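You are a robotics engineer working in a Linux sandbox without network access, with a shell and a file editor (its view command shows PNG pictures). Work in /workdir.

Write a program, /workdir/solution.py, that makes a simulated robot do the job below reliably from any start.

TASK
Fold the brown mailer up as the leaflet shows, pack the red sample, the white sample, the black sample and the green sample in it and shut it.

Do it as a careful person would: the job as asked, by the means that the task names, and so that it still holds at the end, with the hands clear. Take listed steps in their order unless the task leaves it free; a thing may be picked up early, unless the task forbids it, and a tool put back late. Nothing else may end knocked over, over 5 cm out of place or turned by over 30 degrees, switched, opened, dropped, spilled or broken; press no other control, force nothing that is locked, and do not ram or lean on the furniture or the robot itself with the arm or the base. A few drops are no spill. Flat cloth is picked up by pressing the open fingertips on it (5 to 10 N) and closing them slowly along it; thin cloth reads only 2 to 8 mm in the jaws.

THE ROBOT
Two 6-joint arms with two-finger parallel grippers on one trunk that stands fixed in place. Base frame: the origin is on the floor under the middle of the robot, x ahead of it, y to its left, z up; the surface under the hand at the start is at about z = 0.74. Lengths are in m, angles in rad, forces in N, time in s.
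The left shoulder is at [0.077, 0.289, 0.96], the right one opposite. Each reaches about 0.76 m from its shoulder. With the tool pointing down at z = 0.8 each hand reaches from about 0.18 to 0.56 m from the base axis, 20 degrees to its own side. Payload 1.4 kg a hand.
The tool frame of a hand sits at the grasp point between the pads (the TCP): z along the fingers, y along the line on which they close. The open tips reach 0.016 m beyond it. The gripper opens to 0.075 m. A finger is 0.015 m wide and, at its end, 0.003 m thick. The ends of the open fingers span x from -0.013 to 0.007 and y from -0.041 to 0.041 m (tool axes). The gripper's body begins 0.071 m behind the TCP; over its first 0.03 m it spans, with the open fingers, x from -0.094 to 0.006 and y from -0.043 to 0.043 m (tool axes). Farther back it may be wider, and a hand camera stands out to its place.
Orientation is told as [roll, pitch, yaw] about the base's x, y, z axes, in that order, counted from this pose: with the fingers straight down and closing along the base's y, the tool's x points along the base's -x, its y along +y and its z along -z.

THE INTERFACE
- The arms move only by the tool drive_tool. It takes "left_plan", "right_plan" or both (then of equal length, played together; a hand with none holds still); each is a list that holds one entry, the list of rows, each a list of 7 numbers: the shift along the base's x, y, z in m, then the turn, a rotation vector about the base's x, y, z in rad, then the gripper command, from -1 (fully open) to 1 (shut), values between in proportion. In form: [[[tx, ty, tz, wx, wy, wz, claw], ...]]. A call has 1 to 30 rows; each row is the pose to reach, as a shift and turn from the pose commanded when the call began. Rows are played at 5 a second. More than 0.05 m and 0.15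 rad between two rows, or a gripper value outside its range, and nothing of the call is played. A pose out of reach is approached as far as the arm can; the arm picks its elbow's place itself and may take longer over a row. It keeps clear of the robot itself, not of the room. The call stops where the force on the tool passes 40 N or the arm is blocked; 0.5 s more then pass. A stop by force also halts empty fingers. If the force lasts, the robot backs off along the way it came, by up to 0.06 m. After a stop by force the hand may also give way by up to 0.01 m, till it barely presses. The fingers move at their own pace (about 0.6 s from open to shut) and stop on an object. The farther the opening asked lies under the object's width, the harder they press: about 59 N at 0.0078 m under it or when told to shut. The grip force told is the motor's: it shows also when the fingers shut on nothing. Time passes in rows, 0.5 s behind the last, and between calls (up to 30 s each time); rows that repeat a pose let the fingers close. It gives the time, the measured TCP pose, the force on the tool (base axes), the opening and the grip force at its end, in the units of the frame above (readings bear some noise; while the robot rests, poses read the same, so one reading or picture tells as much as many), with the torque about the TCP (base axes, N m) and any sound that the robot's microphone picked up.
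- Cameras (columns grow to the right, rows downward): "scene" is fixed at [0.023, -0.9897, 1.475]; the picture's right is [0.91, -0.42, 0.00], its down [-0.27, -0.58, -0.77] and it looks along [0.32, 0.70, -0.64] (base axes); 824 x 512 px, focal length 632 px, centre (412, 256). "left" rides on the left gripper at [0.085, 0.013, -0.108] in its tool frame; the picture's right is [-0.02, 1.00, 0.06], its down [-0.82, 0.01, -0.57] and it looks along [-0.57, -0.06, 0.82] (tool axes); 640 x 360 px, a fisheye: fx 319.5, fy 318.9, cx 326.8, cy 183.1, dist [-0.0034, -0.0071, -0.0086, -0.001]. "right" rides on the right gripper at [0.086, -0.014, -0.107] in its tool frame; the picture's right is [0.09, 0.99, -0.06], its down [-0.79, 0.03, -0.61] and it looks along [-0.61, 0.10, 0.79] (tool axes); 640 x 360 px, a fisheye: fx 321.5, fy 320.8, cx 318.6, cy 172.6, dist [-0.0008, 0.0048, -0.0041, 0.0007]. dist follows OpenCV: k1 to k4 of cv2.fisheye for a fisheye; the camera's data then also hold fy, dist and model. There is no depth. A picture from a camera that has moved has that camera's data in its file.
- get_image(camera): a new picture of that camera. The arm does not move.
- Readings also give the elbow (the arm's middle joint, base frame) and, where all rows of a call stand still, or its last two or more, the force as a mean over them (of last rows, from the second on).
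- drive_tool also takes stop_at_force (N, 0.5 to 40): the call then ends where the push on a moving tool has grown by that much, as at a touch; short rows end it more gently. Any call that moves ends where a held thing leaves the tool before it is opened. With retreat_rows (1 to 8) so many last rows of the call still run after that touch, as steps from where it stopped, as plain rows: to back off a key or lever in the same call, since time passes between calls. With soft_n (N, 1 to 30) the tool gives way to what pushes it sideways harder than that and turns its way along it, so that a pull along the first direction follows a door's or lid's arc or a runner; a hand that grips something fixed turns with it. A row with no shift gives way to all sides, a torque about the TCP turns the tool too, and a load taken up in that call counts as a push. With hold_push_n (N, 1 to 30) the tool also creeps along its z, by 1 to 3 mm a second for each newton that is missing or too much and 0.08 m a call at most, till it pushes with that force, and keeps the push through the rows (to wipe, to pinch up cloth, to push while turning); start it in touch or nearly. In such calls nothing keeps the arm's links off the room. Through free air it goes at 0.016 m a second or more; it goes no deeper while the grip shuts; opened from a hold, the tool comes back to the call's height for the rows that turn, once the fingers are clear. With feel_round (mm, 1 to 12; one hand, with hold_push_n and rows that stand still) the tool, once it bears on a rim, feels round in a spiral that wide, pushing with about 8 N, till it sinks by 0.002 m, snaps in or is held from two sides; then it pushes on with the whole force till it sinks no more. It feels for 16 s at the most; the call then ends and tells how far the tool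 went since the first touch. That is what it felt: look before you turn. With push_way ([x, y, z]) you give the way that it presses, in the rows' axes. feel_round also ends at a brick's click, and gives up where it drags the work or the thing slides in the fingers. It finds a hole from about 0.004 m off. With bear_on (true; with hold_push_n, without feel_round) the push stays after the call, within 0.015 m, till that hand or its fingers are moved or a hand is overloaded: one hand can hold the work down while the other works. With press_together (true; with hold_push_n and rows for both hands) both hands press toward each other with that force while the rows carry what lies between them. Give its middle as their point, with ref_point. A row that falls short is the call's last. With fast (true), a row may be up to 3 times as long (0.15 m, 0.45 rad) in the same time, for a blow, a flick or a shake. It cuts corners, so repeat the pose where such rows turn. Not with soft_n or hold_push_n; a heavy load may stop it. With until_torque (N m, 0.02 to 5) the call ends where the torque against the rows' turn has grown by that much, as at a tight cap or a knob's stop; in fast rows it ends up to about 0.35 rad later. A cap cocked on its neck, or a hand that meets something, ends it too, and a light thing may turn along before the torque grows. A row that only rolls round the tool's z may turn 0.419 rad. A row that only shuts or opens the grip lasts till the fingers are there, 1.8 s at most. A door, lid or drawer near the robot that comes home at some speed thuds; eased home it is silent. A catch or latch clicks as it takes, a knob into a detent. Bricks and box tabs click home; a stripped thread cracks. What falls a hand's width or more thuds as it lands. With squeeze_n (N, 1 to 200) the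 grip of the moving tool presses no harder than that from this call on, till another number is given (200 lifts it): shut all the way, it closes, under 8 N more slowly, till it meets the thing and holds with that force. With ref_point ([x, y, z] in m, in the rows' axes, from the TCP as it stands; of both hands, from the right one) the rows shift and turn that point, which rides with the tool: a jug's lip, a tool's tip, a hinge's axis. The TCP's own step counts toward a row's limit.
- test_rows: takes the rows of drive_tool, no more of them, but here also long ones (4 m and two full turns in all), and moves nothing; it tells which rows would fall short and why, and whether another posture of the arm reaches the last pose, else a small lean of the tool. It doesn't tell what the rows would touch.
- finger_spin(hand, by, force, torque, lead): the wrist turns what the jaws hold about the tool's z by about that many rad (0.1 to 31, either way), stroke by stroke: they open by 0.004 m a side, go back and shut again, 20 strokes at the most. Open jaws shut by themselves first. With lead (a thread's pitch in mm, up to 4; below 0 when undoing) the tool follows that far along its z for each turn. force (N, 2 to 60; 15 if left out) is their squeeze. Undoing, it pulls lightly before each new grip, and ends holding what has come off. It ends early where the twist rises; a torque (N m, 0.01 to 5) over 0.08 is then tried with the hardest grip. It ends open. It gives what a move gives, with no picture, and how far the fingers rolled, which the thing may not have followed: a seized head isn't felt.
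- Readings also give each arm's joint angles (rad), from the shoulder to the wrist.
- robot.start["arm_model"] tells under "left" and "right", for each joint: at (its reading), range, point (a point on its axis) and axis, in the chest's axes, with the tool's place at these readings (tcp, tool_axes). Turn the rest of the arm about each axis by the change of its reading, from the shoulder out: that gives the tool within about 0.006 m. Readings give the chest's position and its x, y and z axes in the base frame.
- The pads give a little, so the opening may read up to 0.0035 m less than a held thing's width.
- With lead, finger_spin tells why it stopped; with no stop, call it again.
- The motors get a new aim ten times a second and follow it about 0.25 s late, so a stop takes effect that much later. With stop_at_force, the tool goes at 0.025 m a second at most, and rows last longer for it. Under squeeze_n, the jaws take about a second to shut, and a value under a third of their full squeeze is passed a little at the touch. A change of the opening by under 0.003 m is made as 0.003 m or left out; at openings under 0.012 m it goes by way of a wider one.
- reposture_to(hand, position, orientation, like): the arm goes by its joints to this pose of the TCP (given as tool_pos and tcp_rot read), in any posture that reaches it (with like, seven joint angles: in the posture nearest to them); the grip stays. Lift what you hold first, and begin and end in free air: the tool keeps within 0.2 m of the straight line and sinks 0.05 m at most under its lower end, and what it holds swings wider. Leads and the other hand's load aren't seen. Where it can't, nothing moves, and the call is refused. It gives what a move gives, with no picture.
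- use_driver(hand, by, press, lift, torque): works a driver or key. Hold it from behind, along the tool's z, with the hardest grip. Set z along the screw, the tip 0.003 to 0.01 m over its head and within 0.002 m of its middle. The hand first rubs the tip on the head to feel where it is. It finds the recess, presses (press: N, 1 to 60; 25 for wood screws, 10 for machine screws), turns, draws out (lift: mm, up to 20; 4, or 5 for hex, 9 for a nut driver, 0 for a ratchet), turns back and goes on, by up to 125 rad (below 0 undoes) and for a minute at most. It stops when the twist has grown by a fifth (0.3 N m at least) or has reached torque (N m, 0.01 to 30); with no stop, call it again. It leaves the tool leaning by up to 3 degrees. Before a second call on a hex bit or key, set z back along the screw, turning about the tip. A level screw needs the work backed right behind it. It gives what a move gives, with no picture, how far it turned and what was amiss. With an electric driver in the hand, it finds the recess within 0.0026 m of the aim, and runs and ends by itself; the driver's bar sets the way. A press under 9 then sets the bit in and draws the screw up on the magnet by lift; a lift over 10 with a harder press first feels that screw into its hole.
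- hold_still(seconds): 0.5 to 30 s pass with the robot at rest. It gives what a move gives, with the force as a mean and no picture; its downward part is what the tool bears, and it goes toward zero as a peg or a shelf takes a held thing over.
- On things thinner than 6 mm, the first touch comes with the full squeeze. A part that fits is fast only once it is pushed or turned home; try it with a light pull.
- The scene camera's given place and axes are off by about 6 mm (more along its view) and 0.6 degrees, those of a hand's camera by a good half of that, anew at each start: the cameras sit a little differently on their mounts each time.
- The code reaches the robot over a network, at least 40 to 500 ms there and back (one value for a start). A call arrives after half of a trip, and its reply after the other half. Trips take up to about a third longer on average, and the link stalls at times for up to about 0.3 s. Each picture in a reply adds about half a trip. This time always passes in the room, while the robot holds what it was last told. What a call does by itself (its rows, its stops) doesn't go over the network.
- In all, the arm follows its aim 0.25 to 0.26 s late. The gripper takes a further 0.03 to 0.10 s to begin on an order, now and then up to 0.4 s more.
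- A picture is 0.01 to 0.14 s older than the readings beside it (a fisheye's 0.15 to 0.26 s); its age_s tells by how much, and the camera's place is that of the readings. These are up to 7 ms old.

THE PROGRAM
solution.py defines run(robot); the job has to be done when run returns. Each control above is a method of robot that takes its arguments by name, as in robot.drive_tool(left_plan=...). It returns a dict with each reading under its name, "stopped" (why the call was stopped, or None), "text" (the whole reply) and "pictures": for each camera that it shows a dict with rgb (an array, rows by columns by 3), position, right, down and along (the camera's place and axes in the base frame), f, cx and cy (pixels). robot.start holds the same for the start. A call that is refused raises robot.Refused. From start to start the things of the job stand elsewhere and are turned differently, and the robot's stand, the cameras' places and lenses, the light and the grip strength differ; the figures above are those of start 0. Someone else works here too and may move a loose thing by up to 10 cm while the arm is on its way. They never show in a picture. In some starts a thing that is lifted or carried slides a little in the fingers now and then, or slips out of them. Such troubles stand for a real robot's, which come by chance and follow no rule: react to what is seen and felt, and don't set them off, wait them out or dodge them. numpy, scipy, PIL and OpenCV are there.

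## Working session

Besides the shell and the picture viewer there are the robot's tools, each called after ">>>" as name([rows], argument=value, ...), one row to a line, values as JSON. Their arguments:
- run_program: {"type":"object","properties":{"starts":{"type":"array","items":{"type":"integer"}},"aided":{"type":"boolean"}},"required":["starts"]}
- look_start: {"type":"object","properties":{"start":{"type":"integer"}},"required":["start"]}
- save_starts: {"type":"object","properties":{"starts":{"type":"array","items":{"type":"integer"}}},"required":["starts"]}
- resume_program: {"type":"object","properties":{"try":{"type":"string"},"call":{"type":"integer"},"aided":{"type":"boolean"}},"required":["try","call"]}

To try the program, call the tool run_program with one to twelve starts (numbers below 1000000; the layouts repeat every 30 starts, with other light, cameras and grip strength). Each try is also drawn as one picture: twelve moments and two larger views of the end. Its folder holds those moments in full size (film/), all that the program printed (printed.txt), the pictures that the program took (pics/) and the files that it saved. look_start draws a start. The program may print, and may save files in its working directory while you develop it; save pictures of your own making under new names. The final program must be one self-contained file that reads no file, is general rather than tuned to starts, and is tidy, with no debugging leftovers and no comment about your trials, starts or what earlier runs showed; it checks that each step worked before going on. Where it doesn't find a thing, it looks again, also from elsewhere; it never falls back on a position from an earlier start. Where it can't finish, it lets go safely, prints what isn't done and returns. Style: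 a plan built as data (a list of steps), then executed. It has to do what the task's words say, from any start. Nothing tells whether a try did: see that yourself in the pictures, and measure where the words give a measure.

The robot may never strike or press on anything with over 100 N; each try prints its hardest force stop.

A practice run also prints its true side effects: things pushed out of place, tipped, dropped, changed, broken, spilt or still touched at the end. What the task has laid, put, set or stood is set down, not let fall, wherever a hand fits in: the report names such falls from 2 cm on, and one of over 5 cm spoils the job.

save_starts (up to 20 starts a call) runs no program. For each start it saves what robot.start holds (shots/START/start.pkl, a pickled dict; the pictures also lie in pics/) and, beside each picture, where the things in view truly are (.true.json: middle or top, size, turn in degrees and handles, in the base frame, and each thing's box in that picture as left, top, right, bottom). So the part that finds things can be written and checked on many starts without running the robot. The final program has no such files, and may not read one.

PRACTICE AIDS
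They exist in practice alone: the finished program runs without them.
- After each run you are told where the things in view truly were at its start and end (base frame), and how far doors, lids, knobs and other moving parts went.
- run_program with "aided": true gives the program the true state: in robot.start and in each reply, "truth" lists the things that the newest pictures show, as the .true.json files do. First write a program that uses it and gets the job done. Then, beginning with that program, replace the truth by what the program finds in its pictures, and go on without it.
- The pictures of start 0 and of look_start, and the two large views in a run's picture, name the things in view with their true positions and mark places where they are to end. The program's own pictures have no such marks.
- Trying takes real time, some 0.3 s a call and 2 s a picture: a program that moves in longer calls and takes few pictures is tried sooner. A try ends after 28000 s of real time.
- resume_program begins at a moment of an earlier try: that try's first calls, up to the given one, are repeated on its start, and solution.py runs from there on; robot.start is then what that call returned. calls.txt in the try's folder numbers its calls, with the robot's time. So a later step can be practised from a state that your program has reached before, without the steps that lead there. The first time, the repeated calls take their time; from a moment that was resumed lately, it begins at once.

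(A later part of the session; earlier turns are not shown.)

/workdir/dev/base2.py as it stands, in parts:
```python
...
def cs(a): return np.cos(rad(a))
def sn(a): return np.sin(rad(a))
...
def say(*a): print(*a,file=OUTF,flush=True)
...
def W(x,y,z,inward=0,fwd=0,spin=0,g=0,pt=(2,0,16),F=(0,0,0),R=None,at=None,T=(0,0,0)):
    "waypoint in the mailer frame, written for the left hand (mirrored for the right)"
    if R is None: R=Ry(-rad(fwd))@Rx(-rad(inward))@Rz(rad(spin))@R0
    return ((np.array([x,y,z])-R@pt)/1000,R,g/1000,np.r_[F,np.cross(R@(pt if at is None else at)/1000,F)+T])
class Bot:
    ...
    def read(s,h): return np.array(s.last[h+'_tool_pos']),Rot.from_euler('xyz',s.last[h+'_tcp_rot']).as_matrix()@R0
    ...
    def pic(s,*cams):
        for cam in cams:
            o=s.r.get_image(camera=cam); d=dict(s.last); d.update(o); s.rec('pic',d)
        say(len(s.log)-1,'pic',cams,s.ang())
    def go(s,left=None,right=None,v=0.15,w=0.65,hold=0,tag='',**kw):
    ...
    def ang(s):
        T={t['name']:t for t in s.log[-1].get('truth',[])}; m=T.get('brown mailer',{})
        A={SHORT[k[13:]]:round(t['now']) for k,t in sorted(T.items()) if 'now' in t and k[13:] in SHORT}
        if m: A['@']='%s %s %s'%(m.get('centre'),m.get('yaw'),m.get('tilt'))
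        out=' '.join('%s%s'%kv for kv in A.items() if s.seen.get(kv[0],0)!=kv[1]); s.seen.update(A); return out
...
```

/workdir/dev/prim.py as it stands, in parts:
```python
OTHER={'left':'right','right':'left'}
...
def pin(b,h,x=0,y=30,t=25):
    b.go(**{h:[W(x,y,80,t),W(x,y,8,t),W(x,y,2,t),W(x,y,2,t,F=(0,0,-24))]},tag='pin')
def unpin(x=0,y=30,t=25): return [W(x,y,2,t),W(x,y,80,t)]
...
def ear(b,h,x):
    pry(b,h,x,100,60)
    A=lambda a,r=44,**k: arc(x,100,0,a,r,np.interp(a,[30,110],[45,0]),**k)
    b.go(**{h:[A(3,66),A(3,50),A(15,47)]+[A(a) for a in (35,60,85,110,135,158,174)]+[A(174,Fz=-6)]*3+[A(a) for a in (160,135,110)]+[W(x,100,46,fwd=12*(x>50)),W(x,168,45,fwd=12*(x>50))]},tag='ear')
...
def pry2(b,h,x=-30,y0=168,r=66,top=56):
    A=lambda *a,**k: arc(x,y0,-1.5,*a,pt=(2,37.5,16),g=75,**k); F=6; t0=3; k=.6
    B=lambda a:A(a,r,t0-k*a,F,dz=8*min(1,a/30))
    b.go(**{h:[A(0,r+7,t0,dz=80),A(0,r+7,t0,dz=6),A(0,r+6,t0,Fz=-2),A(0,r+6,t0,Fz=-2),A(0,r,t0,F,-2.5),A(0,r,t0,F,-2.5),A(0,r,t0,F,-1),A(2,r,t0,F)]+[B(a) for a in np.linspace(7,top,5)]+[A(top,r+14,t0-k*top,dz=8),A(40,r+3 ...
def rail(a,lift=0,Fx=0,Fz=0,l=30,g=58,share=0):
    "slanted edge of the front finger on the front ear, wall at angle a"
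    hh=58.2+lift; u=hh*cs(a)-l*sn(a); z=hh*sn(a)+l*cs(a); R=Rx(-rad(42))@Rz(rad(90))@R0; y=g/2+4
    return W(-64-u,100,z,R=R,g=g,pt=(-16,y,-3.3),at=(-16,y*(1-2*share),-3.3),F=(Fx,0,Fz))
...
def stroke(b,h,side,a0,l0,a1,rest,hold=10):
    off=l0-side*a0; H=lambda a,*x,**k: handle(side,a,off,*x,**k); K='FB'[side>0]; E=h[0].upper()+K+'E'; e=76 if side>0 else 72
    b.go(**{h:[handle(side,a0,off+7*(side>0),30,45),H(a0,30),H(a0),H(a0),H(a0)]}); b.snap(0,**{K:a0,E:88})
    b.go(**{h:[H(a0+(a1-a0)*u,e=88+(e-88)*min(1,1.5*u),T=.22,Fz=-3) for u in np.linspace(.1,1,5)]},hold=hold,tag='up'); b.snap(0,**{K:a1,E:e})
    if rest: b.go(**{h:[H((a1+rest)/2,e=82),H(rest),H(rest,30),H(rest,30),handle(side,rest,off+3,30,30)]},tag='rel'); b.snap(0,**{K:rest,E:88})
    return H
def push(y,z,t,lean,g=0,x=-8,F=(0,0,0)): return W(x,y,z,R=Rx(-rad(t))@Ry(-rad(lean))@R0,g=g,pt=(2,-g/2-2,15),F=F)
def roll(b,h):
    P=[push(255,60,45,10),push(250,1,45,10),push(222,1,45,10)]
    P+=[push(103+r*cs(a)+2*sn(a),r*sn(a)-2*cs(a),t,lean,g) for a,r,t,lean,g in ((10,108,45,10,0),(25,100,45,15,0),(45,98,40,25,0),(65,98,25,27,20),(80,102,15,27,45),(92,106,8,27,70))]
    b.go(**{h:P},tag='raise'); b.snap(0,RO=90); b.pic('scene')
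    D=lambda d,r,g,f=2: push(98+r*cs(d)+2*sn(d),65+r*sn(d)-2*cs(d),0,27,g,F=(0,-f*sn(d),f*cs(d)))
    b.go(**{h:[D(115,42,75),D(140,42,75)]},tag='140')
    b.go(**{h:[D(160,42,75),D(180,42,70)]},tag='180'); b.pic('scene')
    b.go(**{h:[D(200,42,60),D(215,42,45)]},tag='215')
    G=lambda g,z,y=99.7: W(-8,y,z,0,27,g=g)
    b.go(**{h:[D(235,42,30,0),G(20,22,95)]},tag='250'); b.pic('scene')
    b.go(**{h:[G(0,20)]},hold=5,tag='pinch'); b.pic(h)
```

>>> resume_program(try="028_start8", call=43, aided=true)

```text
start 8: the program ran to its end; ended at 170 s after 14 calls; force stops 0; side effects: sample box left front ear is still touched; sample box left back ear is still touched; picture: runs/029_start8/film.png
truly, at the start (base frame, m): brown mailer middle [0.391, -0.007, 0.748], turned -92.0 degrees; red sample middle [0.28, 0.346, 0.756], turned 0.0 degrees; brown mailer inside top [0.395, -0.007, 0.75], turned -92.0 degrees; white sample middle [0.41, -0.377, 0.756], turned -148.0 degrees; black sample middle [0.283, -0.264, 0.756], turned 177.0 degrees; green sample middle [0.507, 0.285, 0.756], turned -67.0 degrees; brown mailer left front ear middle [0.302, 0.125, 0.748], turned to -0.0 degrees (shut 90.0, open 0.0); brown mailer right front ear middle [0.293, -0.132, 0.748], turned to -0.0 degrees (shut 90.0, open 0.0); brown mailer right outer wall middle [0.387, -0.142, 0.748], turned to 0.0 degrees (shut 90.0, open 0.0); brown mailer right wall top middle [0.386, -0.176, 0.748], turned to 0.0 degrees (shut 90.0, open 0.0); brown mailer left outer wall middle [0.396, 0.128, 0.748], turned to 0.0 degrees (shut 90.0, open 0.0); brown mailer left wall top middle [0.397, 0.163, 0.748], turned to 0.0 degrees (shut 90.0, open 0.0); brown mailer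 right inner wall middle [0.385, -0.211, 0.748], turned to 0.0 degrees (shut 90.0, open 0.0); brown mailer left inner wall middle [0.398, 0.197, 0.748], turned to 0.0 degrees (shut 90.0, open 0.0); brown mailer front wall middle [0.296, -0.003, 0.748], turned to 0.0 degrees (shut 90.0, open 0.0); brown mailer right back ear middle [0.481, -0.138, 0.748], turned to 0.0 degrees (shut 90.0, open 0.0)
truly, at the end (base frame, m): brown mailer middle [0.393, -0.006, 0.748], turned -92.0 degrees; red sample middle [0.28, 0.346, 0.756], turned 0.0 degrees; brown mailer inside top [0.397, -0.006, 0.75], turned -92.0 degrees; white sample middle [0.41, -0.377, 0.756], turned -148.0 degrees; black sample middle [0.283, -0.264, 0.756], turned 177.0 degrees; green sample middle [0.507, 0.285, 0.756], turned -67.0 degrees; brown mailer right inner wall middle [0.389, -0.125, 0.824], turned to 36.4 degrees (shut 90.0, open 0.0); brown mailer left front ear middle [0.361, 0.093, 0.778], turned to 94.8 degrees (shut 90.0, open 0.0); brown mailer left back ear middle [0.432, 0.093, 0.779], turned to 90.1 degrees (shut 90.0, open 0.0); brown mailer right wall top middle [0.389, -0.149, 0.8], turned to 51.0 degrees (shut 90.0, open 0.0); brown mailer right front ear middle [0.355, -0.105, 0.778], turned to 88.4 degrees (shut 90.0, open 0.0); brown mailer right outer wall middle [0.389, -0.129, 0.773], turned to 50.0 degrees (shut 90.0, open 0.0); brown mailer left outer wall middle [0.397, 0.129, 0.748], turned to 0.2 degrees (shut 90.0, open 0.0); brown mailer right lid wing middle [0.458, -0.123, 0.875], turned to 0.0 degrees (shut 90.0, open 0.0); brown mailer right back ear middle [0.426, -0.107, 0.779], turned to 88.6 degrees (shut 90.0, open 0.0); brown mailer left lid wing middle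 [0.464, 0.108, 0.875], turned to 0.0 degrees (shut 90.0, open 0.0)
truly, parts that move: brown mailer left front ear turns from 90 (shut) to 0 (open) degrees: -0 at the start, -0 to 94.8 on the way, 94.8 at the end; brown mailer right front ear turns from 90 (shut) to 0 (open) degrees: -0 at the start, -0 to 90 on the way, 88.4 at the end; brown mailer right outer wall turns from 90 (shut) to 0 (open) degrees: 0 at the start, 0 to 90.4 on the way, 50 at the end; brown mailer right wall top turns from 90 (shut) to 0 (open) degrees: 0 at the start, 0 to 99.3 on the way, 51 at the end; brown mailer left outer wall turns from 90 (shut) to 0 (open) degrees: 0 at the start, 0 to 0.2 on the way, 0.2 at the end; brown mailer left wall top turns from 90 (shut) to 0 (open) degrees: 0 at the start, 0 to 0 on the way, -0 at the end; brown mailer right inner wall turns from 90 (shut) to 0 (open) degrees: 0 at the start, 0 to 72.8 on the way, 36.4 at the end; brown mailer left inner wall turns from 90 (shut) to 0 (open) degrees: 0 at the start, 0 to 0 on the way, -0 at the end
```

```bash
cd /workdir && dev/o 3
```

```text
runs/029_start8/ 07:02
1 t157 free r(0 -0 1|0) B87 F92 LBE90 LFE94 RI3 RT6 @[0.392, -0.006, 0.748] -92.0 0
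2 t161 raise r(1 4 -1|70) RBE89 RFE89 RI10 RO81 RT16 @[0.393, -0.006, 0.748] -92.0 0
3 pic ('scene',) 
4 t162 140 r(0 2 -2|75) RBE90 RFE90 RI18 RO90 RT38
5 t164 180 r(-0 6 2|70) RI24 RT68
6 pic ('scene',) 
7 t165 215 r(1 7 3|45) RBE89 RI45 RO87 RT86
8 t166 250 r(6 0 11|21) F91 RBE90 RI60 RO90 RT99
9 pic ('scene',) 
10 t168 pinch r(6 -3 13|17) LFE95 RI73 RT90
11 pic ('right',) 
12 t170 off r(-1 -0 -2|40) RBE89 RFE88 RI37 RO51 RT52
14 pic ('scene', 'right') RI36 RO50 RT51
57 170.4 s get_image
```

View /workdir/tmp/a.png

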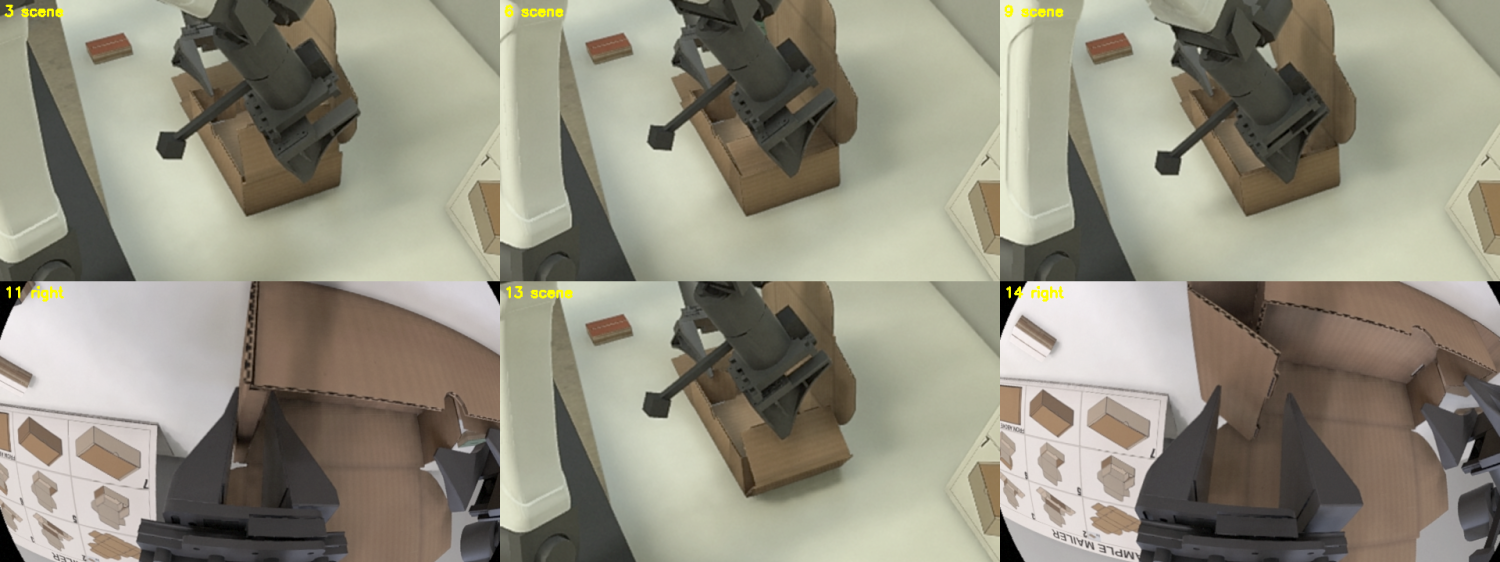

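```bash
cd /workdir && python - <<'E'
import pickle
L=pickle.load(open('runs/029_start8/log.pkl','rb'))
for d in L[7:11]: print(d['tag'],d['right_opening'],d['right_grip_force'],d['right_ft_force'])
E
sed -n 50,54p runs/029_start8/calls.txt | cut -c1-50
cat > dev/e5.py <<'E'
def main(b):
    G=lambda g,z,y=99.7,x=-8,**k: W(x,y,z,0,27,g=g,**k)
    b.go(right=[G(30,30,95),G(34,10,93,F=(0,0,-5))],hold=2,tag='deeper')
    b.go(right=[G(0,10,F=(0,0,-5))],hold=8,tag='pinch'); say(b.last['right_grip_force']); b.pic('right')
    b.go(right=[G(22,10,97),G(22,6,97,F=(0,0,-3))],hold=2,tag='deeper')
    b.go(right=[G(0,6)],hold=8,tag='pinch'); say(b.last['right_grip_force']); b.pic('right')
    b.go(right=[G(40,8,95)],hold=3,tag='open'); b.pic('right')
E
RES=029:53 dev/mk dev/prim.py dev/e5.py
```

```text
go 215 0.0454 0.0 [-1.2, -0.9, 4.5]
go 250 0.0207 3.2 [-2.8, 0.0, 8.2]
pic 0.0207 3.2 [-2.8, 0.0, 8.2]
go pinch 0.0173 49.3 [-4.2, -3.0, 13.7]
50 165.0 s drive_tool
51 166.0 s drive_tool
52 166.1 s get_image
53 168.0 s drive_tool
54 168.1 s get_image
8 pic ('right',) 
```

>>> resume_program(try="029_start8", call=53, aided=true)

```text
start 8: the program ran to its end; ended at 178 s after 8 calls; force stops 0; side effects: sample box left front ear is still touched; sample box left back ear is still touched; picture: runs/030_start8/film.png
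truly, at the start (base frame, m): brown mailer middle [0.391, -0.007, 0.748], turned -92.0 degrees; red sample middle [0.28, 0.346, 0.756], turned 0.0 degrees; brown mailer inside top [0.395, -0.007, 0.75], turned -92.0 degrees; white sample middle [0.41, -0.377, 0.756], turned -148.0 degrees; black sample middle [0.283, -0.264, 0.756], turned 177.0 degrees; green sample middle [0.507, 0.285, 0.756], turned -67.0 degrees; brown mailer left front ear middle [0.302, 0.125, 0.748], turned to -0.0 degrees (shut 90.0, open 0.0); brown mailer right front ear middle [0.293, -0.132, 0.748], turned to -0.0 degrees (shut 90.0, open 0.0); brown mailer right outer wall middle [0.387, -0.142, 0.748], turned to 0.0 degrees (shut 90.0, open 0.0); brown mailer right wall top middle [0.386, -0.176, 0.748], turned to 0.0 degrees (shut 90.0, open 0.0); brown mailer left outer wall middle [0.396, 0.128, 0.748], turned to 0.0 degrees (shut 90.0, open 0.0); brown mailer left wall top middle [0.397, 0.163, 0.748], turned to 0.0 degrees (shut 90.0, open 0.0); brown mailer right inner wall middle [0.385, -0.211, 0.748], turned to 0.0 degrees (shut 90.0, open 0.0); brown mailer left inner wall middle [0.398, 0.197, 0.748], turned to 0.0 degrees (shut 90.0, open 0.0); brown mailer front wall middle [0.296, -0.003, 0.748], turned to 0.0 degrees (shut 90.0, open 0.0); brown mailer right back ear middle [0.481, -0.138, 0.748], turned to 0.0 degrees (shut 90.0, open 0.0)
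truly, at the end (base frame, m): brown mailer middle [0.393, -0.005, 0.748], turned -92.0 degrees; red sample middle [0.28, 0.346, 0.756], turned 0.0 degrees; brown mailer inside top [0.397, -0.005, 0.75], turned -92.0 degrees; white sample middle [0.41, -0.377, 0.756], turned -148.0 degrees; black sample middle [0.283, -0.264, 0.756], turned 177.0 degrees; green sample middle [0.507, 0.285, 0.756], turned -67.0 degrees; brown mailer right outer wall middle [0.39, -0.108, 0.78], turned to 89.9 degrees (shut 90.0, open 0.0); brown mailer right inner wall middle [0.39, -0.101, 0.783], turned to 109.2 degrees (shut 90.0, open 0.0); brown mailer right front ear middle [0.355, -0.104, 0.778], turned to 89.6 degrees (shut 90.0, open 0.0); brown mailer right wall top middle [0.39, -0.105, 0.813], turned to 69.4 degrees (shut 90.0, open 0.0); brown mailer left front ear middle [0.361, 0.093, 0.778], turned to 96.1 degrees (shut 90.0, open 0.0); brown mailer right back ear middle [0.427, -0.106, 0.78], turned to 89.6 degrees (shut 90.0, open 0.0); brown mailer left back ear middle [0.433, 0.093, 0.78], turned to 90.7 degrees (shut 90.0, open 0.0); brown mailer left outer wall middle [0.397, 0.13, 0.748], turned to 0.3 degrees (shut 90.0, open 0.0); brown mailer left lid wing middle [0.466, 0.108, 0.875], turned to 0.0 degrees (shut 90.0, open 0.0); brown mailer front wall middle [0.33, -0.003, 0.78], turned to 91.0 degrees (shut 90.0, open 0.0)
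truly, parts that move: brown mailer left front ear turns from 90 (shut) to 0 (open) degrees: -0 at the start, -0 to 96.1 on the way, 96.1 at the end; brown mailer right front ear turns from 90 (shut) to 0 (open) degrees: -0 at the start, -0 to 90 on the way, 89.6 at the end; brown mailer right outer wall turns from 90 (shut) to 0 (open) degrees: 0 at the start, 0 to 90.4 on the way, 89.9 at the end; brown mailer right wall top turns from 90 (shut) to 0 (open) degrees: 0 at the start, 0 to 99.3 on the way, 69.4 at the end; brown mailer left outer wall turns from 90 (shut) to 0 (open) degrees: 0 at the start, 0 to 0.3 on the way, 0.3 at the end; brown mailer left wall top turns from 90 (shut) to 0 (open) degrees: 0 at the start, 0 to 0 on the way, -0 at the end; brown mailer right inner wall turns from 90 (shut) to 0 (open) degrees: 0 at the start, 0 to 110.1 on the way, 109.2 at the end; brown mailer left inner wall turns from 90 (shut) to 0 (open) degrees: 0 at the start, 0 to 0 on the way, 0 at the end
```

```bash
cd /workdir && dev/o 3
```

```text
runs/030_start8/ 07:03
1 t170 deeper r(-7 0 -7|34) F91 LBE90 LFE95 RBE90 RFE90 RI64 RO89 RT97 @[0.393, -0.006, 0.748] -92.0 0
2 t172 pinch r(-6 1 -7|8) LBE91 LFE96 RI110 RO90 RT70 @[0.393, -0.005, 0.748] -92.0 0
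53.5
3 pic ('right',) 
4 t174 deeper r(-5 4 -4|22) RI109 RT69
5 t176 pinch r(-4 1 -3|8) RI110 RT70
53.2
6 pic ('right',) 
7 t178 open r(-0 0 -1|40) RI109 RT69
8 pic ('right',) 
61 178.0 s get_image
```

View /workdir/tmp/a.png

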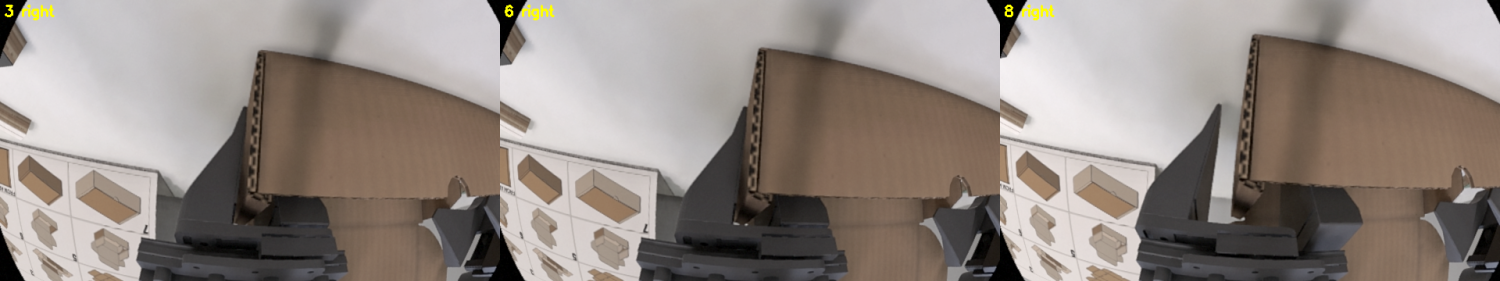

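```bash
cd /workdir && python - <<'E'
import pickle
L=pickle.load(open('runs/030_start8/log.pkl','rb'))
print([k for k in L[2] if not k.startswith(('left','right'))]); print([l for l in L[2]['text'].split('\n') if not l.startswith(('left','right'))])
print([t for t in L[7]['truth'] if 'right inner' in t['name'] or 'right wall top' in t['name']])
E
cat > dev/e5.py <<'E'
def main(b):
    G=lambda g,z,y=99.7,x=-8,**k: W(x,y,z,0,27,g=g,**k)
    b.go(right=[G(40,80,95),W(-30,50,110,-20,15,g=75)]); b.pic('right','left')
    b.go(right=[G(0,90),G(0,70),G(0,66),G(0,66,F=(0,0,-8))],tag='8')
    b.go(right=[G(0,66,F=(0,0,-25))],tag='25')
    b.go(right=[G(0,66),G(0,90),W(-30,50,110,-20,15,g=75)],tag='off'); b.pic('right','left')
E
RES=030:61 dev/mk dev/prim.py dev/e5.py
```

```text
['stopped', 'text', 'time_s', 'chest position', 'chest axes', 'truth', 'pictures', 'tag', 'cmd', 'want', 'wall']
['time_s: 172.2', 'chest position: [-0.0003, -0.0, 0.9599]', 'chest axes: [[1.0, 0.0, 0.0003], [0.0, 1.0, 0.0], [-0.0003, 0.0, 1.0]]']
[{'name': 'brown mailer right inner wall', 'centre': [0.39, -0.101, 0.783], 'handles': [[0.39, -0.101, 0.759]], 'moves': 'turns', 'axis': [-1.0, 0.03, 0.0], 'pivot': [0.39, -0.102, 0.814], 'now': 109.2, 'shut_open': [90.0, 0.0]}, {'name': 'brown mailer right wall top', 'centre': [0.39, -0.105, 0.813], 'moves': 'turns', 'axis': [-1.0, 0.03, 0.0], 'pivot': [0.39, -0.108, 0.811], 'now': 69.4, 'shut_open': [90.0, 0.0]}]
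   ARMS 0.024 6 cam j5
3 pic ('right', 'left') 
   ARMS 0.024 9 cam j5
6 t8 off r(-1 -1 -0|75) 
8 pic ('right', 'left') 
```

>>> resume_program(try="030_start8", call=61, aided=true)

```text
start 8: the program ran to its end; ended at 187 s after 8 calls; force stops 0; side effects: sample box left front ear is still touched; sample box left back ear is still touched; picture: runs/031_start8/film.png
truly, at the start (base frame, m): brown mailer middle [0.391, -0.007, 0.748], turned -92.0 degrees; red sample middle [0.28, 0.346, 0.756], turned 0.0 degrees; brown mailer inside top [0.395, -0.007, 0.75], turned -92.0 degrees; white sample middle [0.41, -0.377, 0.756], turned -148.0 degrees; black sample middle [0.283, -0.264, 0.756], turned 177.0 degrees; green sample middle [0.507, 0.285, 0.756], turned -67.0 degrees; brown mailer left front ear middle [0.302, 0.125, 0.748], turned to -0.0 degrees (shut 90.0, open 0.0); brown mailer right front ear middle [0.293, -0.132, 0.748], turned to -0.0 degrees (shut 90.0, open 0.0); brown mailer right outer wall middle [0.387, -0.142, 0.748], turned to 0.0 degrees (shut 90.0, open 0.0); brown mailer right wall top middle [0.386, -0.176, 0.748], turned to 0.0 degrees (shut 90.0, open 0.0); brown mailer left outer wall middle [0.396, 0.128, 0.748], turned to 0.0 degrees (shut 90.0, open 0.0); brown mailer left wall top middle [0.397, 0.163, 0.748], turned to 0.0 degrees (shut 90.0, open 0.0); brown mailer right inner wall middle [0.385, -0.211, 0.748], turned to 0.0 degrees (shut 90.0, open 0.0); brown mailer left inner wall middle [0.398, 0.197, 0.748], turned to 0.0 degrees (shut 90.0, open 0.0); brown mailer front wall middle [0.296, -0.003, 0.748], turned to 0.0 degrees (shut 90.0, open 0.0); brown mailer right back ear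 middle [0.481, -0.138, 0.748], turned to 0.0 degrees (shut 90.0, open 0.0)
truly, at the end (base frame, m): brown mailer middle [0.393, -0.005, 0.748], turned -92.0 degrees; red sample middle [0.28, 0.346, 0.756], turned 0.0 degrees; brown mailer inside top [0.397, -0.005, 0.75], turned -92.0 degrees; white sample middle [0.41, -0.377, 0.756], turned -148.0 degrees; black sample middle [0.283, -0.264, 0.756], turned 177.0 degrees; green sample middle [0.507, 0.285, 0.756], turned -67.0 degrees; brown mailer left front ear middle [0.361, 0.093, 0.778], turned to 96.1 degrees (shut 90.0, open 0.0); brown mailer left back ear middle [0.433, 0.093, 0.78], turned to 90.7 degrees (shut 90.0, open 0.0); brown mailer left outer wall middle [0.397, 0.13, 0.748], turned to 0.3 degrees (shut 90.0, open 0.0); brown mailer right wall top middle [0.39, -0.105, 0.813], turned to 69.5 degrees (shut 90.0, open 0.0); brown mailer left lid wing middle [0.466, 0.108, 0.875], turned to 0.0 degrees (shut 90.0, open 0.0); brown mailer front wall middle [0.33, -0.003, 0.78], turned to 91.0 degrees (shut 90.0, open 0.0); brown mailer lid middle [0.462, -0.007, 0.874], turned to 0.2 degrees (shut 90.0, open 0.0); brown mailer right inner wall middle [0.39, -0.101, 0.783], turned to 108.9 degrees (shut 90.0, open 0.0); brown mailer left wall top middle [0.398, 0.165, 0.749], turned to -0.0 degrees (shut 90.0, open 0.0); brown mailer right front ear middle [0.355, -0.104, 0.778], turned to 89.6 degrees (shut 90.0, open 0.0)
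truly, parts that move: brown mailer left front ear turns from 90 (shut) to 0 (open) degrees: -0 at the start, -0 to 96.1 on the way, 96.1 at the end; brown mailer right front ear turns from 90 (shut) to 0 (open) degrees: -0 at the start, -0 to 89.6 on the way, 89.6 at the end; brown mailer right outer wall turns from 90 (shut) to 0 (open) degrees: 0 at the start, 0 to 90 on the way, 89.8 at the end; brown mailer right wall top turns from 90 (shut) to 0 (open) degrees: 0 at the start, 0 to 97.1 on the way, 69.5 at the end; brown mailer left outer wall turns from 90 (shut) to 0 (open) degrees: 0 at the start, 0 to 0.3 on the way, 0.3 at the end; brown mailer left wall top turns from 90 (shut) to 0 (open) degrees: 0 at the start, 0 to 0 on the way, -0 at the end; brown mailer right inner wall turns from 90 (shut) to 0 (open) degrees: 0 at the start, 0 to 110.1 on the way, 108.9 at the end; brown mailer left inner wall turns from 90 (shut) to 0 (open) degrees: 0 at the start, 0 to 0 on the way, 0 at the end
```

```bash
cd /workdir && dev/o 2
```

```text
runs/031_start8/ 07:05
3 pic ('right', 'left') F91 LBE91 LFE96 RFE90 RI109 RT69 @[0.393, -0.005, 0.748] -92.0 0
4 t183 8 r(-1 2 0|0) RBE90 RO90 RT70
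5 t184 25 r(-6 4 -5|0) 
6 t186 off r(-1 -0 1|75) 
8 pic ('right', 'left') 
69 186.6 s get_image
```

View /workdir/tmp/a.png

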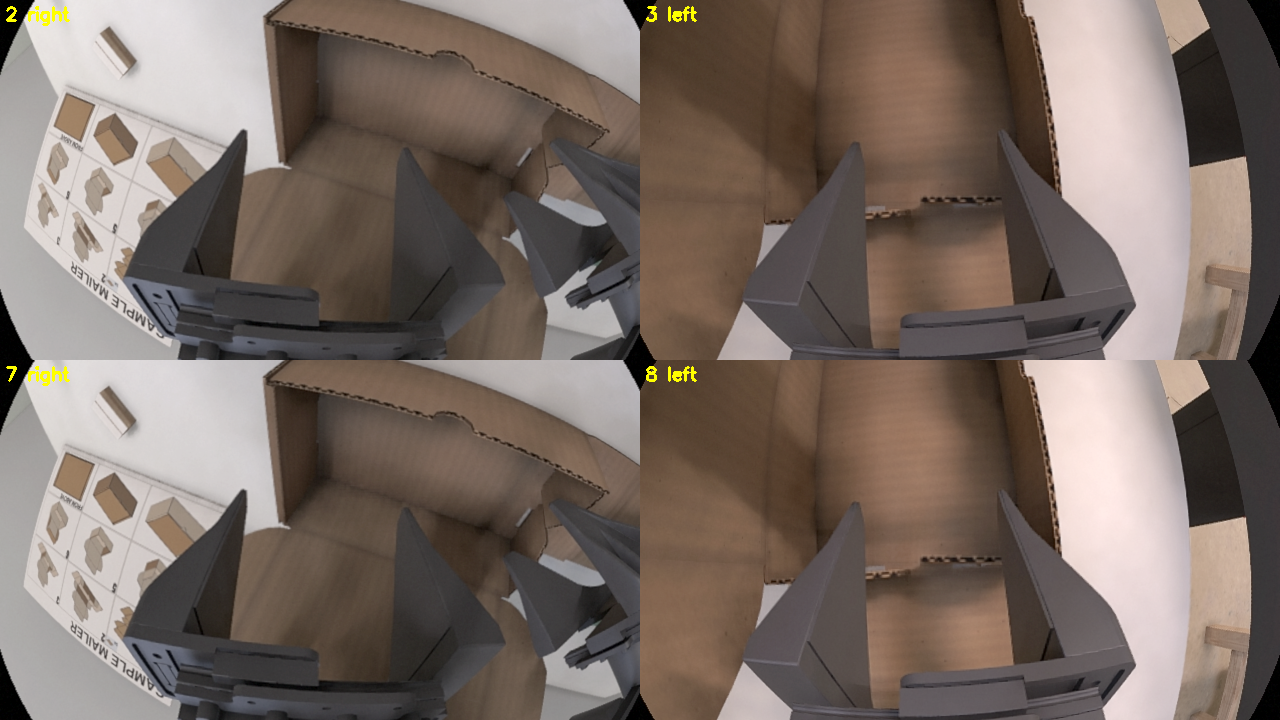

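```bash
cd /workdir && sed -i "s/A={SHORT\[k\[13:\]\]:round(t\['now'\])/A={SHORT[k[13:]]:round(t['now'],getattr(s,'nd',None))/" dev/base2.py && cat > dev/e5.py <<'E'
def main(b):
    b.nd=1; G=lambda g,z,y=99.7,x=-8,t=0,**k: W(x,y,z,t,27,g=g,**k); b.c=np.array([.393,-.005,.748]); b.ang()
    for f in (3,6,12):
        b.go(right=[G(20,6),G(0,6)],hold=10,tag='pinch%d'%f,squeeze_n=f)
    b.go(right=[G(30,6)],hold=2,tag='open',squeeze_n=200)
    for f in (3,6,10):
        b.go(right=[G(30,6,y=94.5,t=-5,pt=(2,-15,16),F=(0,f,0))],hold=3,tag='push%d'%f)
    b.go(right=[G(30,6)],hold=2,tag='open')
E
RES=030:61 dev/mk dev/prim.py dev/e5.py
```

```text
8 t17 open r(0 1 0|30) 
```

>>> resume_program(try="030_start8", call=61, aided=true)

```text
start 8: the program ran to its end; ended at 198 s after 8 calls; force stops 0; side effects: sample box left front ear is still touched; sample box left back ear is still touched; picture: runs/032_start8/film.png
truly, at the start (base frame, m): brown mailer middle [0.391, -0.007, 0.748], turned -92.0 degrees; red sample middle [0.28, 0.346, 0.756], turned 0.0 degrees; brown mailer inside top [0.395, -0.007, 0.75], turned -92.0 degrees; white sample middle [0.41, -0.377, 0.756], turned -148.0 degrees; black sample middle [0.283, -0.264, 0.756], turned 177.0 degrees; green sample middle [0.507, 0.285, 0.756], turned -67.0 degrees; brown mailer left front ear middle [0.302, 0.125, 0.748], turned to -0.0 degrees (shut 90.0, open 0.0); brown mailer right front ear middle [0.293, -0.132, 0.748], turned to -0.0 degrees (shut 90.0, open 0.0); brown mailer right outer wall middle [0.387, -0.142, 0.748], turned to 0.0 degrees (shut 90.0, open 0.0); brown mailer right wall top middle [0.386, -0.176, 0.748], turned to 0.0 degrees (shut 90.0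, open 0.0); brown mailer left outer wall middle [0.396, 0.128, 0.748], turned to 0.0 degrees (shut 90.0, open 0.0); brown mailer left wall top middle [0.397, 0.163, 0.748], turned to 0.0 degrees (shut 90.0, open 0.0); brown mailer right inner wall middle [0.385, -0.211, 0.748], turned to 0.0 degrees (shut 90.0, open 0.0); brown mailer left inner wall middle [0.398, 0.197, 0.748], turned to 0.0 degrees (shut 90.0, open 0.0); brown mailer front wall middle [0.296, -0.003, 0.748], turned to 0.0 degrees (shut 90.0, open 0.0); brown mailer right back ear middle [0.481, -0.138, 0.748], turned to 0.0 degrees (shut 90.0, open 0.0)
truly, at the end (base frame, m): brown mailer middle [0.393, -0.005, 0.748], turned -92.0 degrees; red sample middle [0.28, 0.346, 0.756], turned 0.0 degrees; brown mailer inside top [0.397, -0.005, 0.75], turned -92.0 degrees; white sample middle [0.41, -0.377, 0.756], turned -148.0 degrees; black sample middle [0.283, -0.264, 0.756], turned 177.0 degrees; green sample middle [0.507, 0.285, 0.756], turned -67.0 degrees; brown mailer right outer wall middle [0.39, -0.109, 0.78], turned to 89.8 degrees (shut 90.0, open 0.0); brown mailer right front ear middle [0.355, -0.104, 0.778], turned to 89.6 degrees (shut 90.0, open 0.0); brown mailer right inner wall middle [0.39, -0.102, 0.782], turned to 105.6 degrees (shut 90.0, open 0.0); brown mailer right wall top middle [0.39, -0.105, 0.812], turned to 73.5 degrees (shut 90.0, open 0.0); brown mailer left front ear middle [0.361, 0.093, 0.778], turned to 95.7 degrees (shut 90.0, open 0.0); brown mailer right back ear middle [0.426, -0.107, 0.78], turned to 89.6 degrees (shut 90.0, open 0.0); brown mailer left back ear middle [0.433, 0.093, 0.78], turned to 90.3 degrees (shut 90.0, open 0.0); brown mailer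 left outer wall middle [0.397, 0.13, 0.748], turned to 0.3 degrees (shut 90.0, open 0.0); brown mailer left lid wing middle [0.466, 0.108, 0.875], turned to 0.0 degrees (shut 90.0, open 0.0); brown mailer front wall middle [0.33, -0.003, 0.78], turned to 91.1 degrees (shut 90.0, open 0.0)
truly, parts that move: brown mailer left front ear turns from 90 (shut) to 0 (open) degrees: -0 at the start, -0 to 96.1 on the way, 95.7 at the end; brown mailer right front ear turns from 90 (shut) to 0 (open) degrees: -0 at the start, -0 to 89.6 on the way, 89.6 at the end; brown mailer right outer wall turns from 90 (shut) to 0 (open) degrees: 0 at the start, 0 to 90 on the way, 89.8 at the end; brown mailer right wall top turns from 90 (shut) to 0 (open) degrees: 0 at the start, 0 to 73.5 on the way, 73.5 at the end; brown mailer left outer wall turns from 90 (shut) to 0 (open) degrees: 0 at the start, 0 to 0.3 on the way, 0.3 at the end; brown mailer left wall top turns from 90 (shut) to 0 (open) degrees: 0 at the start, 0 to 0 on the way, 0 at the end; brown mailer right inner wall turns from 90 (shut) to 0 (open) degrees: 0 at the start, 0 to 109.8 on the way, 105.6 at the end; brown mailer left inner wall turns from 90 (shut) to 0 (open) degrees: 0 at the start, 0 to 0 on the way, 0 at the end
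```

```bash
cd /workdir && d=$(ls -dt runs/*/ | head -1); cat ${d}out.txt
```

```text
1 t183 pinch3 r(-1 2 -3|9) RI109.7 RO90.0 RT70.4
2 t187 pinch6 r(-0 2 -3|9) F91.1 LBE90.8 RI109.8 RT70.3
3 t191 pinch12 r(-1 2 -2|9) 
4 t192 open r(-1 2 -3|30) RI109.3 RO89.9 RT69.4
5 t194 push3 r(-2 2 -2|30) RI109.4 RT69.3
6 t195 push6 r(-3 4 -3|30) LBE90.7 LFE96.0 RI109.6 RT69.2
7 t196 push10 r(-3 8 -3|31) LBE90.3 LFE95.6 RI109.4 RO90.0 RT70.7
8 t198 open r(-1 -0 -2|30) LFE95.7 RI105.6 RO89.8 RT73.5
```

```bash
cd /workdir && cat > dev/e5.py <<'E'
def main(b):
    b.nd=1; G=lambda g,z,y=99.7,x=-8,t=0,**k: W(x,y,z,t,27,g=g,**k); b.c=np.array([.393,-.005,.748]); b.ang()
    b.go(right=[G(30,6)],hold=20,tag='wait')
    b.go(right=[G(20,30),G(0,30)],hold=8,tag='pinch',squeeze_n=6)
    b.go(right=[G(0,30,F=(0,0,-12))],hold=5,tag='down')
    b.go(right=[G(0,25),G(30,25)],hold=3,tag='open',squeeze_n=200)
    b.go(right=[G(30,90),G(0,90,94),G(0,70,94),G(0,66,94),G(0,66,94,F=(0,0,-8))],hold=3,tag='8')
    b.go(right=[G(0,66,93,F=(0,0,-22))],hold=3,tag='22')
    b.go(right=[G(0,66,94),G(0,90)],tag='off')
    b.go(left=[rail(90,0,0,-8,share=.5),rail(90,0),rail(90,30)],hold=3,tag='L off')
    b.go(right=[W(-20,60,70,-35,25,g=75)]); b.pic('right','left')
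E
RES=032:69 dev/mk dev/prim.py dev/e5.py
```

```text
   ARMS 0.001 3 cam j5
11 pic ('right', 'left') 
```

>>> resume_program(try="032_start8", call=69, aided=true)

```text
start 8: the program ran to its end; ended at 222 s after 10 calls; force stops 0; side effects: none; picture: runs/033_start8/film.png
truly, at the start (base frame, m): brown mailer middle [0.391, -0.007, 0.748], turned -92.0 degrees; red sample middle [0.28, 0.346, 0.756], turned 0.0 degrees; brown mailer inside top [0.395, -0.007, 0.75], turned -92.0 degrees; white sample middle [0.41, -0.377, 0.756], turned -148.0 degrees; black sample middle [0.283, -0.264, 0.756], turned 177.0 degrees; green sample middle [0.507, 0.285, 0.756], turned -67.0 degrees; brown mailer left front ear middle [0.302, 0.125, 0.748], turned to -0.0 degrees (shut 90.0, open 0.0); brown mailer right front ear middle [0.293, -0.132, 0.748], turned to -0.0 degrees (shut 90.0, open 0.0); brown mailer right outer wall middle [0.387, -0.142, 0.748], turned to 0.0 degrees (shut 90.0, open 0.0); brown mailer right wall top middle [0.386, -0.176, 0.748], turned to 0.0 degrees (shut 90.0, open 0.0); brown mailer left outer wall middle [0.396, 0.128, 0.748], turned to 0.0 degrees (shut 90.0, open 0.0); brown mailer left wall top middle [0.397, 0.163, 0.748], turned to 0.0 degrees (shut 90.0, open 0.0); brown mailer right inner wall middle [0.385, -0.211, 0.748], turned to 0.0 degrees (shut 90.0, open 0.0); brown mailer left inner wall middle [0.398, 0.197, 0.748], turned to 0.0 degrees (shut 90.0, open 0.0); brown mailer front wall middle [0.296, -0.003, 0.748], turned to 0.0 degrees (shut 90.0, open 0.0); brown mailer right back ear middle [0.481, -0.138, 0.748], turned to 0.0 degrees (shut 90.0, open 0.0)
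truly, at the end (base frame, m): brown mailer middle [0.395, -0.006, 0.748], turned -91.0 degrees; red sample middle [0.28, 0.346, 0.756], turned 0.0 degrees; brown mailer inside top [0.399, -0.006, 0.75], turned -91.0 degrees; white sample middle [0.41, -0.377, 0.756], turned -148.0 degrees; black sample middle [0.283, -0.264, 0.756], turned 177.0 degrees; green sample middle [0.507, 0.285, 0.756], turned -67.0 degrees; brown mailer right wall top middle [0.392, -0.106, 0.811], turned to 94.4 degrees (shut 90.0, open 0.0); brown mailer right inner wall middle [0.392, -0.103, 0.78], turned to 84.9 degrees (shut 90.0, open 0.0); brown mailer right front ear middle [0.357, -0.105, 0.778], turned to 89.6 degrees (shut 90.0, open 0.0); brown mailer right outer wall middle [0.392, -0.11, 0.78], turned to 89.6 degrees (shut 90.0, open 0.0); brown mailer left front ear middle [0.362, 0.095, 0.778], turned to 88.7 degrees (shut 90.0, open 0.0); brown mailer left back ear middle [0.433, 0.093, 0.78], turned to 88.5 degrees (shut 90.0, open 0.0); brown mailer left lid wing middle [0.466, 0.108, 0.875], turned to 0.0 degrees (shut 90.0, open 0.0); brown mailer right back ear middle [0.428, -0.107, 0.78], turned to 89.6 degrees (shut 90.0, open 0.0); brown mailer front wall middle [0.331, -0.005, 0.78], turned to 90.5 degrees (shut 90.0, open 0.0); brown mailer left outer wall middle [0.398, 0.129, 0.749], turned to 0.7 degrees (shut 90.0, open 0.0)
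truly, parts that move: brown mailer left front ear turns from 90 (shut) to 0 (open) degrees: -0 at the start, -0 to 96.5 on the way, 88.7 at the end; brown mailer right front ear turns from 90 (shut) to 0 (open) degrees: -0 at the start, -0 to 89.6 on the way, 89.6 at the end; brown mailer right outer wall turns from 90 (shut) to 0 (open) degrees: 0 at the start, 0 to 90 on the way, 89.6 at the end; brown mailer right wall top turns from 90 (shut) to 0 (open) degrees: 0 at the start, 0 to 94.9 on the way, 94.4 at the end; brown mailer left outer wall turns from 90 (shut) to 0 (open) degrees: 0 at the start, 0 to 5.2 on the way, 0.7 at the end; brown mailer left wall top turns from 90 (shut) to 0 (open) degrees: 0 at the start, 0 to 0 on the way, 0 at the end; brown mailer right inner wall turns from 90 (shut) to 0 (open) degrees: 0 at the start, 0 to 109.8 on the way, 84.9 at the end; brown mailer left inner wall turns from 90 (shut) to 0 (open) degrees: 0 at the start, 0 to 0 on the way, 0 at the end
```

```bash
cd /workdir && dev/o 2
```

```text
runs/033_start8/ 07:08
1 t203 wait r(-1 -0 -2|30) RI104.6 RT74.6
2 t207 pinch r(-0 2 -0|9) LBE90.4 RO90.0 RT75.6
3 t209 down r(-2 2 -2|9) LBE90.3 RI101.3 RO89.7 RT79.0
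4 t212 open r(0 1 1|30) RI99.9 RO89.6 RT79.3
   NOTE ['heard: click, click']
5 t215 8 r(-4 1 -2|0) RI98.8 RO89.7 RT80.4
6 t217 22 r(-7 3 -8|0) LBE90.2 RI85.5 RO89.6 RT94.9
7 t218 off r(-0 -7 -2|0) LBE90.4 LFE96.5 LO5.2 RI84.9 RT94.4 @[0.394, -0.006, 0.757] -91.0 5
8 t221 L off l(-2 -2 1|58) LBE88.5 LFE88.7 LO0.7 @[0.395, -0.006, 0.748] -91.0 0
   NOTE ['right hand out of reach, approached as far as the arm can: row 4 (row 4: the arm would meet the other arm; short by 0.006 m and 0.07 rad)']
   STOPPED 
F90.5
10 pic ('scene',) 
79 222.2 s get_image
```

View /workdir/tmp/a.png

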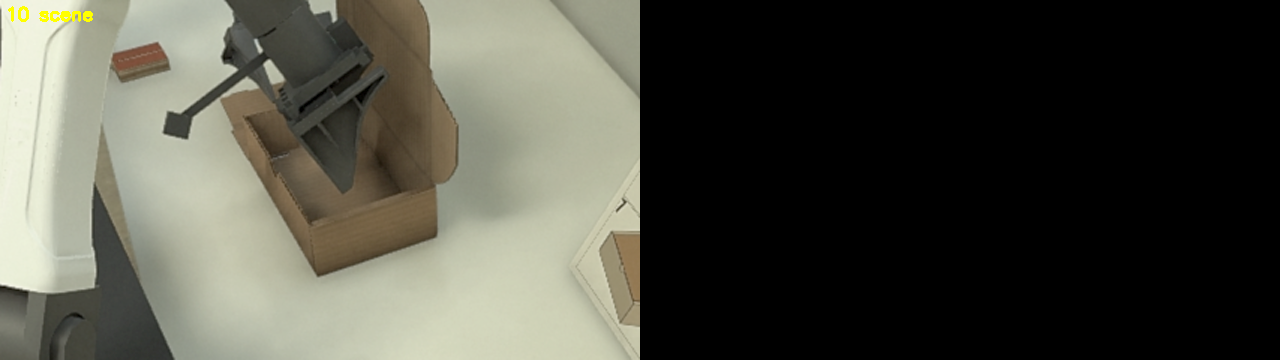

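```bash
cd /workdir
python - <<'E'
s=open('dev/prim.py').read()
s=s[:s.index('def roll')]+'''def roll(b,h):
    P=[push(255,60,45,10),push(250,1,45,10),push(222,1,45,10)]
    P+=[push(103+r*cs(a)+2*sn(a),r*sn(a)-2*cs(a),t,lean,g) for a,r,t,lean,g in ((10,108,45,10,0),(25,100,45,15,0),(45,98,40,25,0),(65,98,25,27,20),(80,102,15,27,45),(92,106,8,27,70))]
    D=lambda d,r,g,f=2: push(98+r*cs(d)+2*sn(d),65+r*sn(d)-2*cs(d),0,27,g,F=(0,-f*sn(d),f*cs(d)))
    b.go(**{h:P+[D(115,42,75),D(140,42,75),D(160,42,75),D(180,44,72)]},tag='180')
    G=lambda g,z,y=99.7,Fz=0: W(-8,y,z,0,27,g=g,F=(0,0,Fz))
    b.go(**{h:[D(200,46,65),D(220,48,52),D(235,52,42,0),G(36,12,88,-3),G(34,8,90,-3)]},hold=2,tag='deep')
    b.go(**{h:[G(0,8)]},hold=5,tag='pinch')
    b.go(**{h:[G(30,8),G(30,8),G(30,85),top(25),top(5),top(0),top(0,-10)]},tag='10')
    b.go(**{h:[top(0,-24)]},hold=5,tag='24')
def top(up,Fz=0): return W(-6,98,66+up,38,spin=90,g=58,pt=(-16,0,-3.3),F=(0,0,Fz))
'''
open('dev/prim.py','w').write(s)
E
cat > dev/e8.py <<'E'
def main(b):
    for h in ('left','right'):
        b.go(**{h:W(-90,168,90),OTHER[h]:W(0,90,110,10)})
        pin(b,OTHER[h]); ear(b,h,-90); ear(b,h,82); pry2(b,h)
        b.go(**{OTHER[h]:unpin(),h:W(0,200,110)})
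    P=lambda z,F=0:W(-12,8,z,22,24,F=(0,0,F))
    b.go(left=[P(80),P(8),P(2),P(2,-15)],right=W(-90,120,110,g=30),tag='pin')
    stroke(b,'right',-1,0,10,40,18); stroke(b,'right',-1,18,20,68,35); stroke(b,'right',-1,35,25,89,51,40)
    stroke(b,'right',1,0,4,52,21); stroke(b,'right',1,21,3,74,33); H=stroke(b,'right',1,33,3,87,0,0)
    b.go(right=H(87,e=76,T=.22,Fz=-12),tag='press')
    b.go(left=[P(2),P(100),W(-40,100,120,30,spin=45,g=58),rail(65,28),rail(48,8)],tag='over')
    b.go(left=[rail(48),rail(50,0,2,-5),rail(60,0,1.5,-8),rail(75,0,1,-8),rail(88,0,0,-8),rail(90,0,0,-18,share=.5)],tag='both')
    b.go(right=[H(87,e=80),H(87,e=95),H(87,e=92),H(87,30,e=92),H(87,30,e=92),H(87,30,50,e=92),W(-8,200,100,20,30)],tag='free')
    roll(b,'right')
    b.go(left=[rail(90,0),rail(90,30),W(-20,200,120,30,10,45)],tag='L off')
    roll(b,'left')
    b.go(left=[top(0),top(40)],right=[top(0),top(40)],tag='off'); b.pic('scene','left','right')
E
dev/mk dev/prim.py dev/e8.py | grep -v NEAR
```

```text
56 pic ('scene', 'left', 'right') 
```

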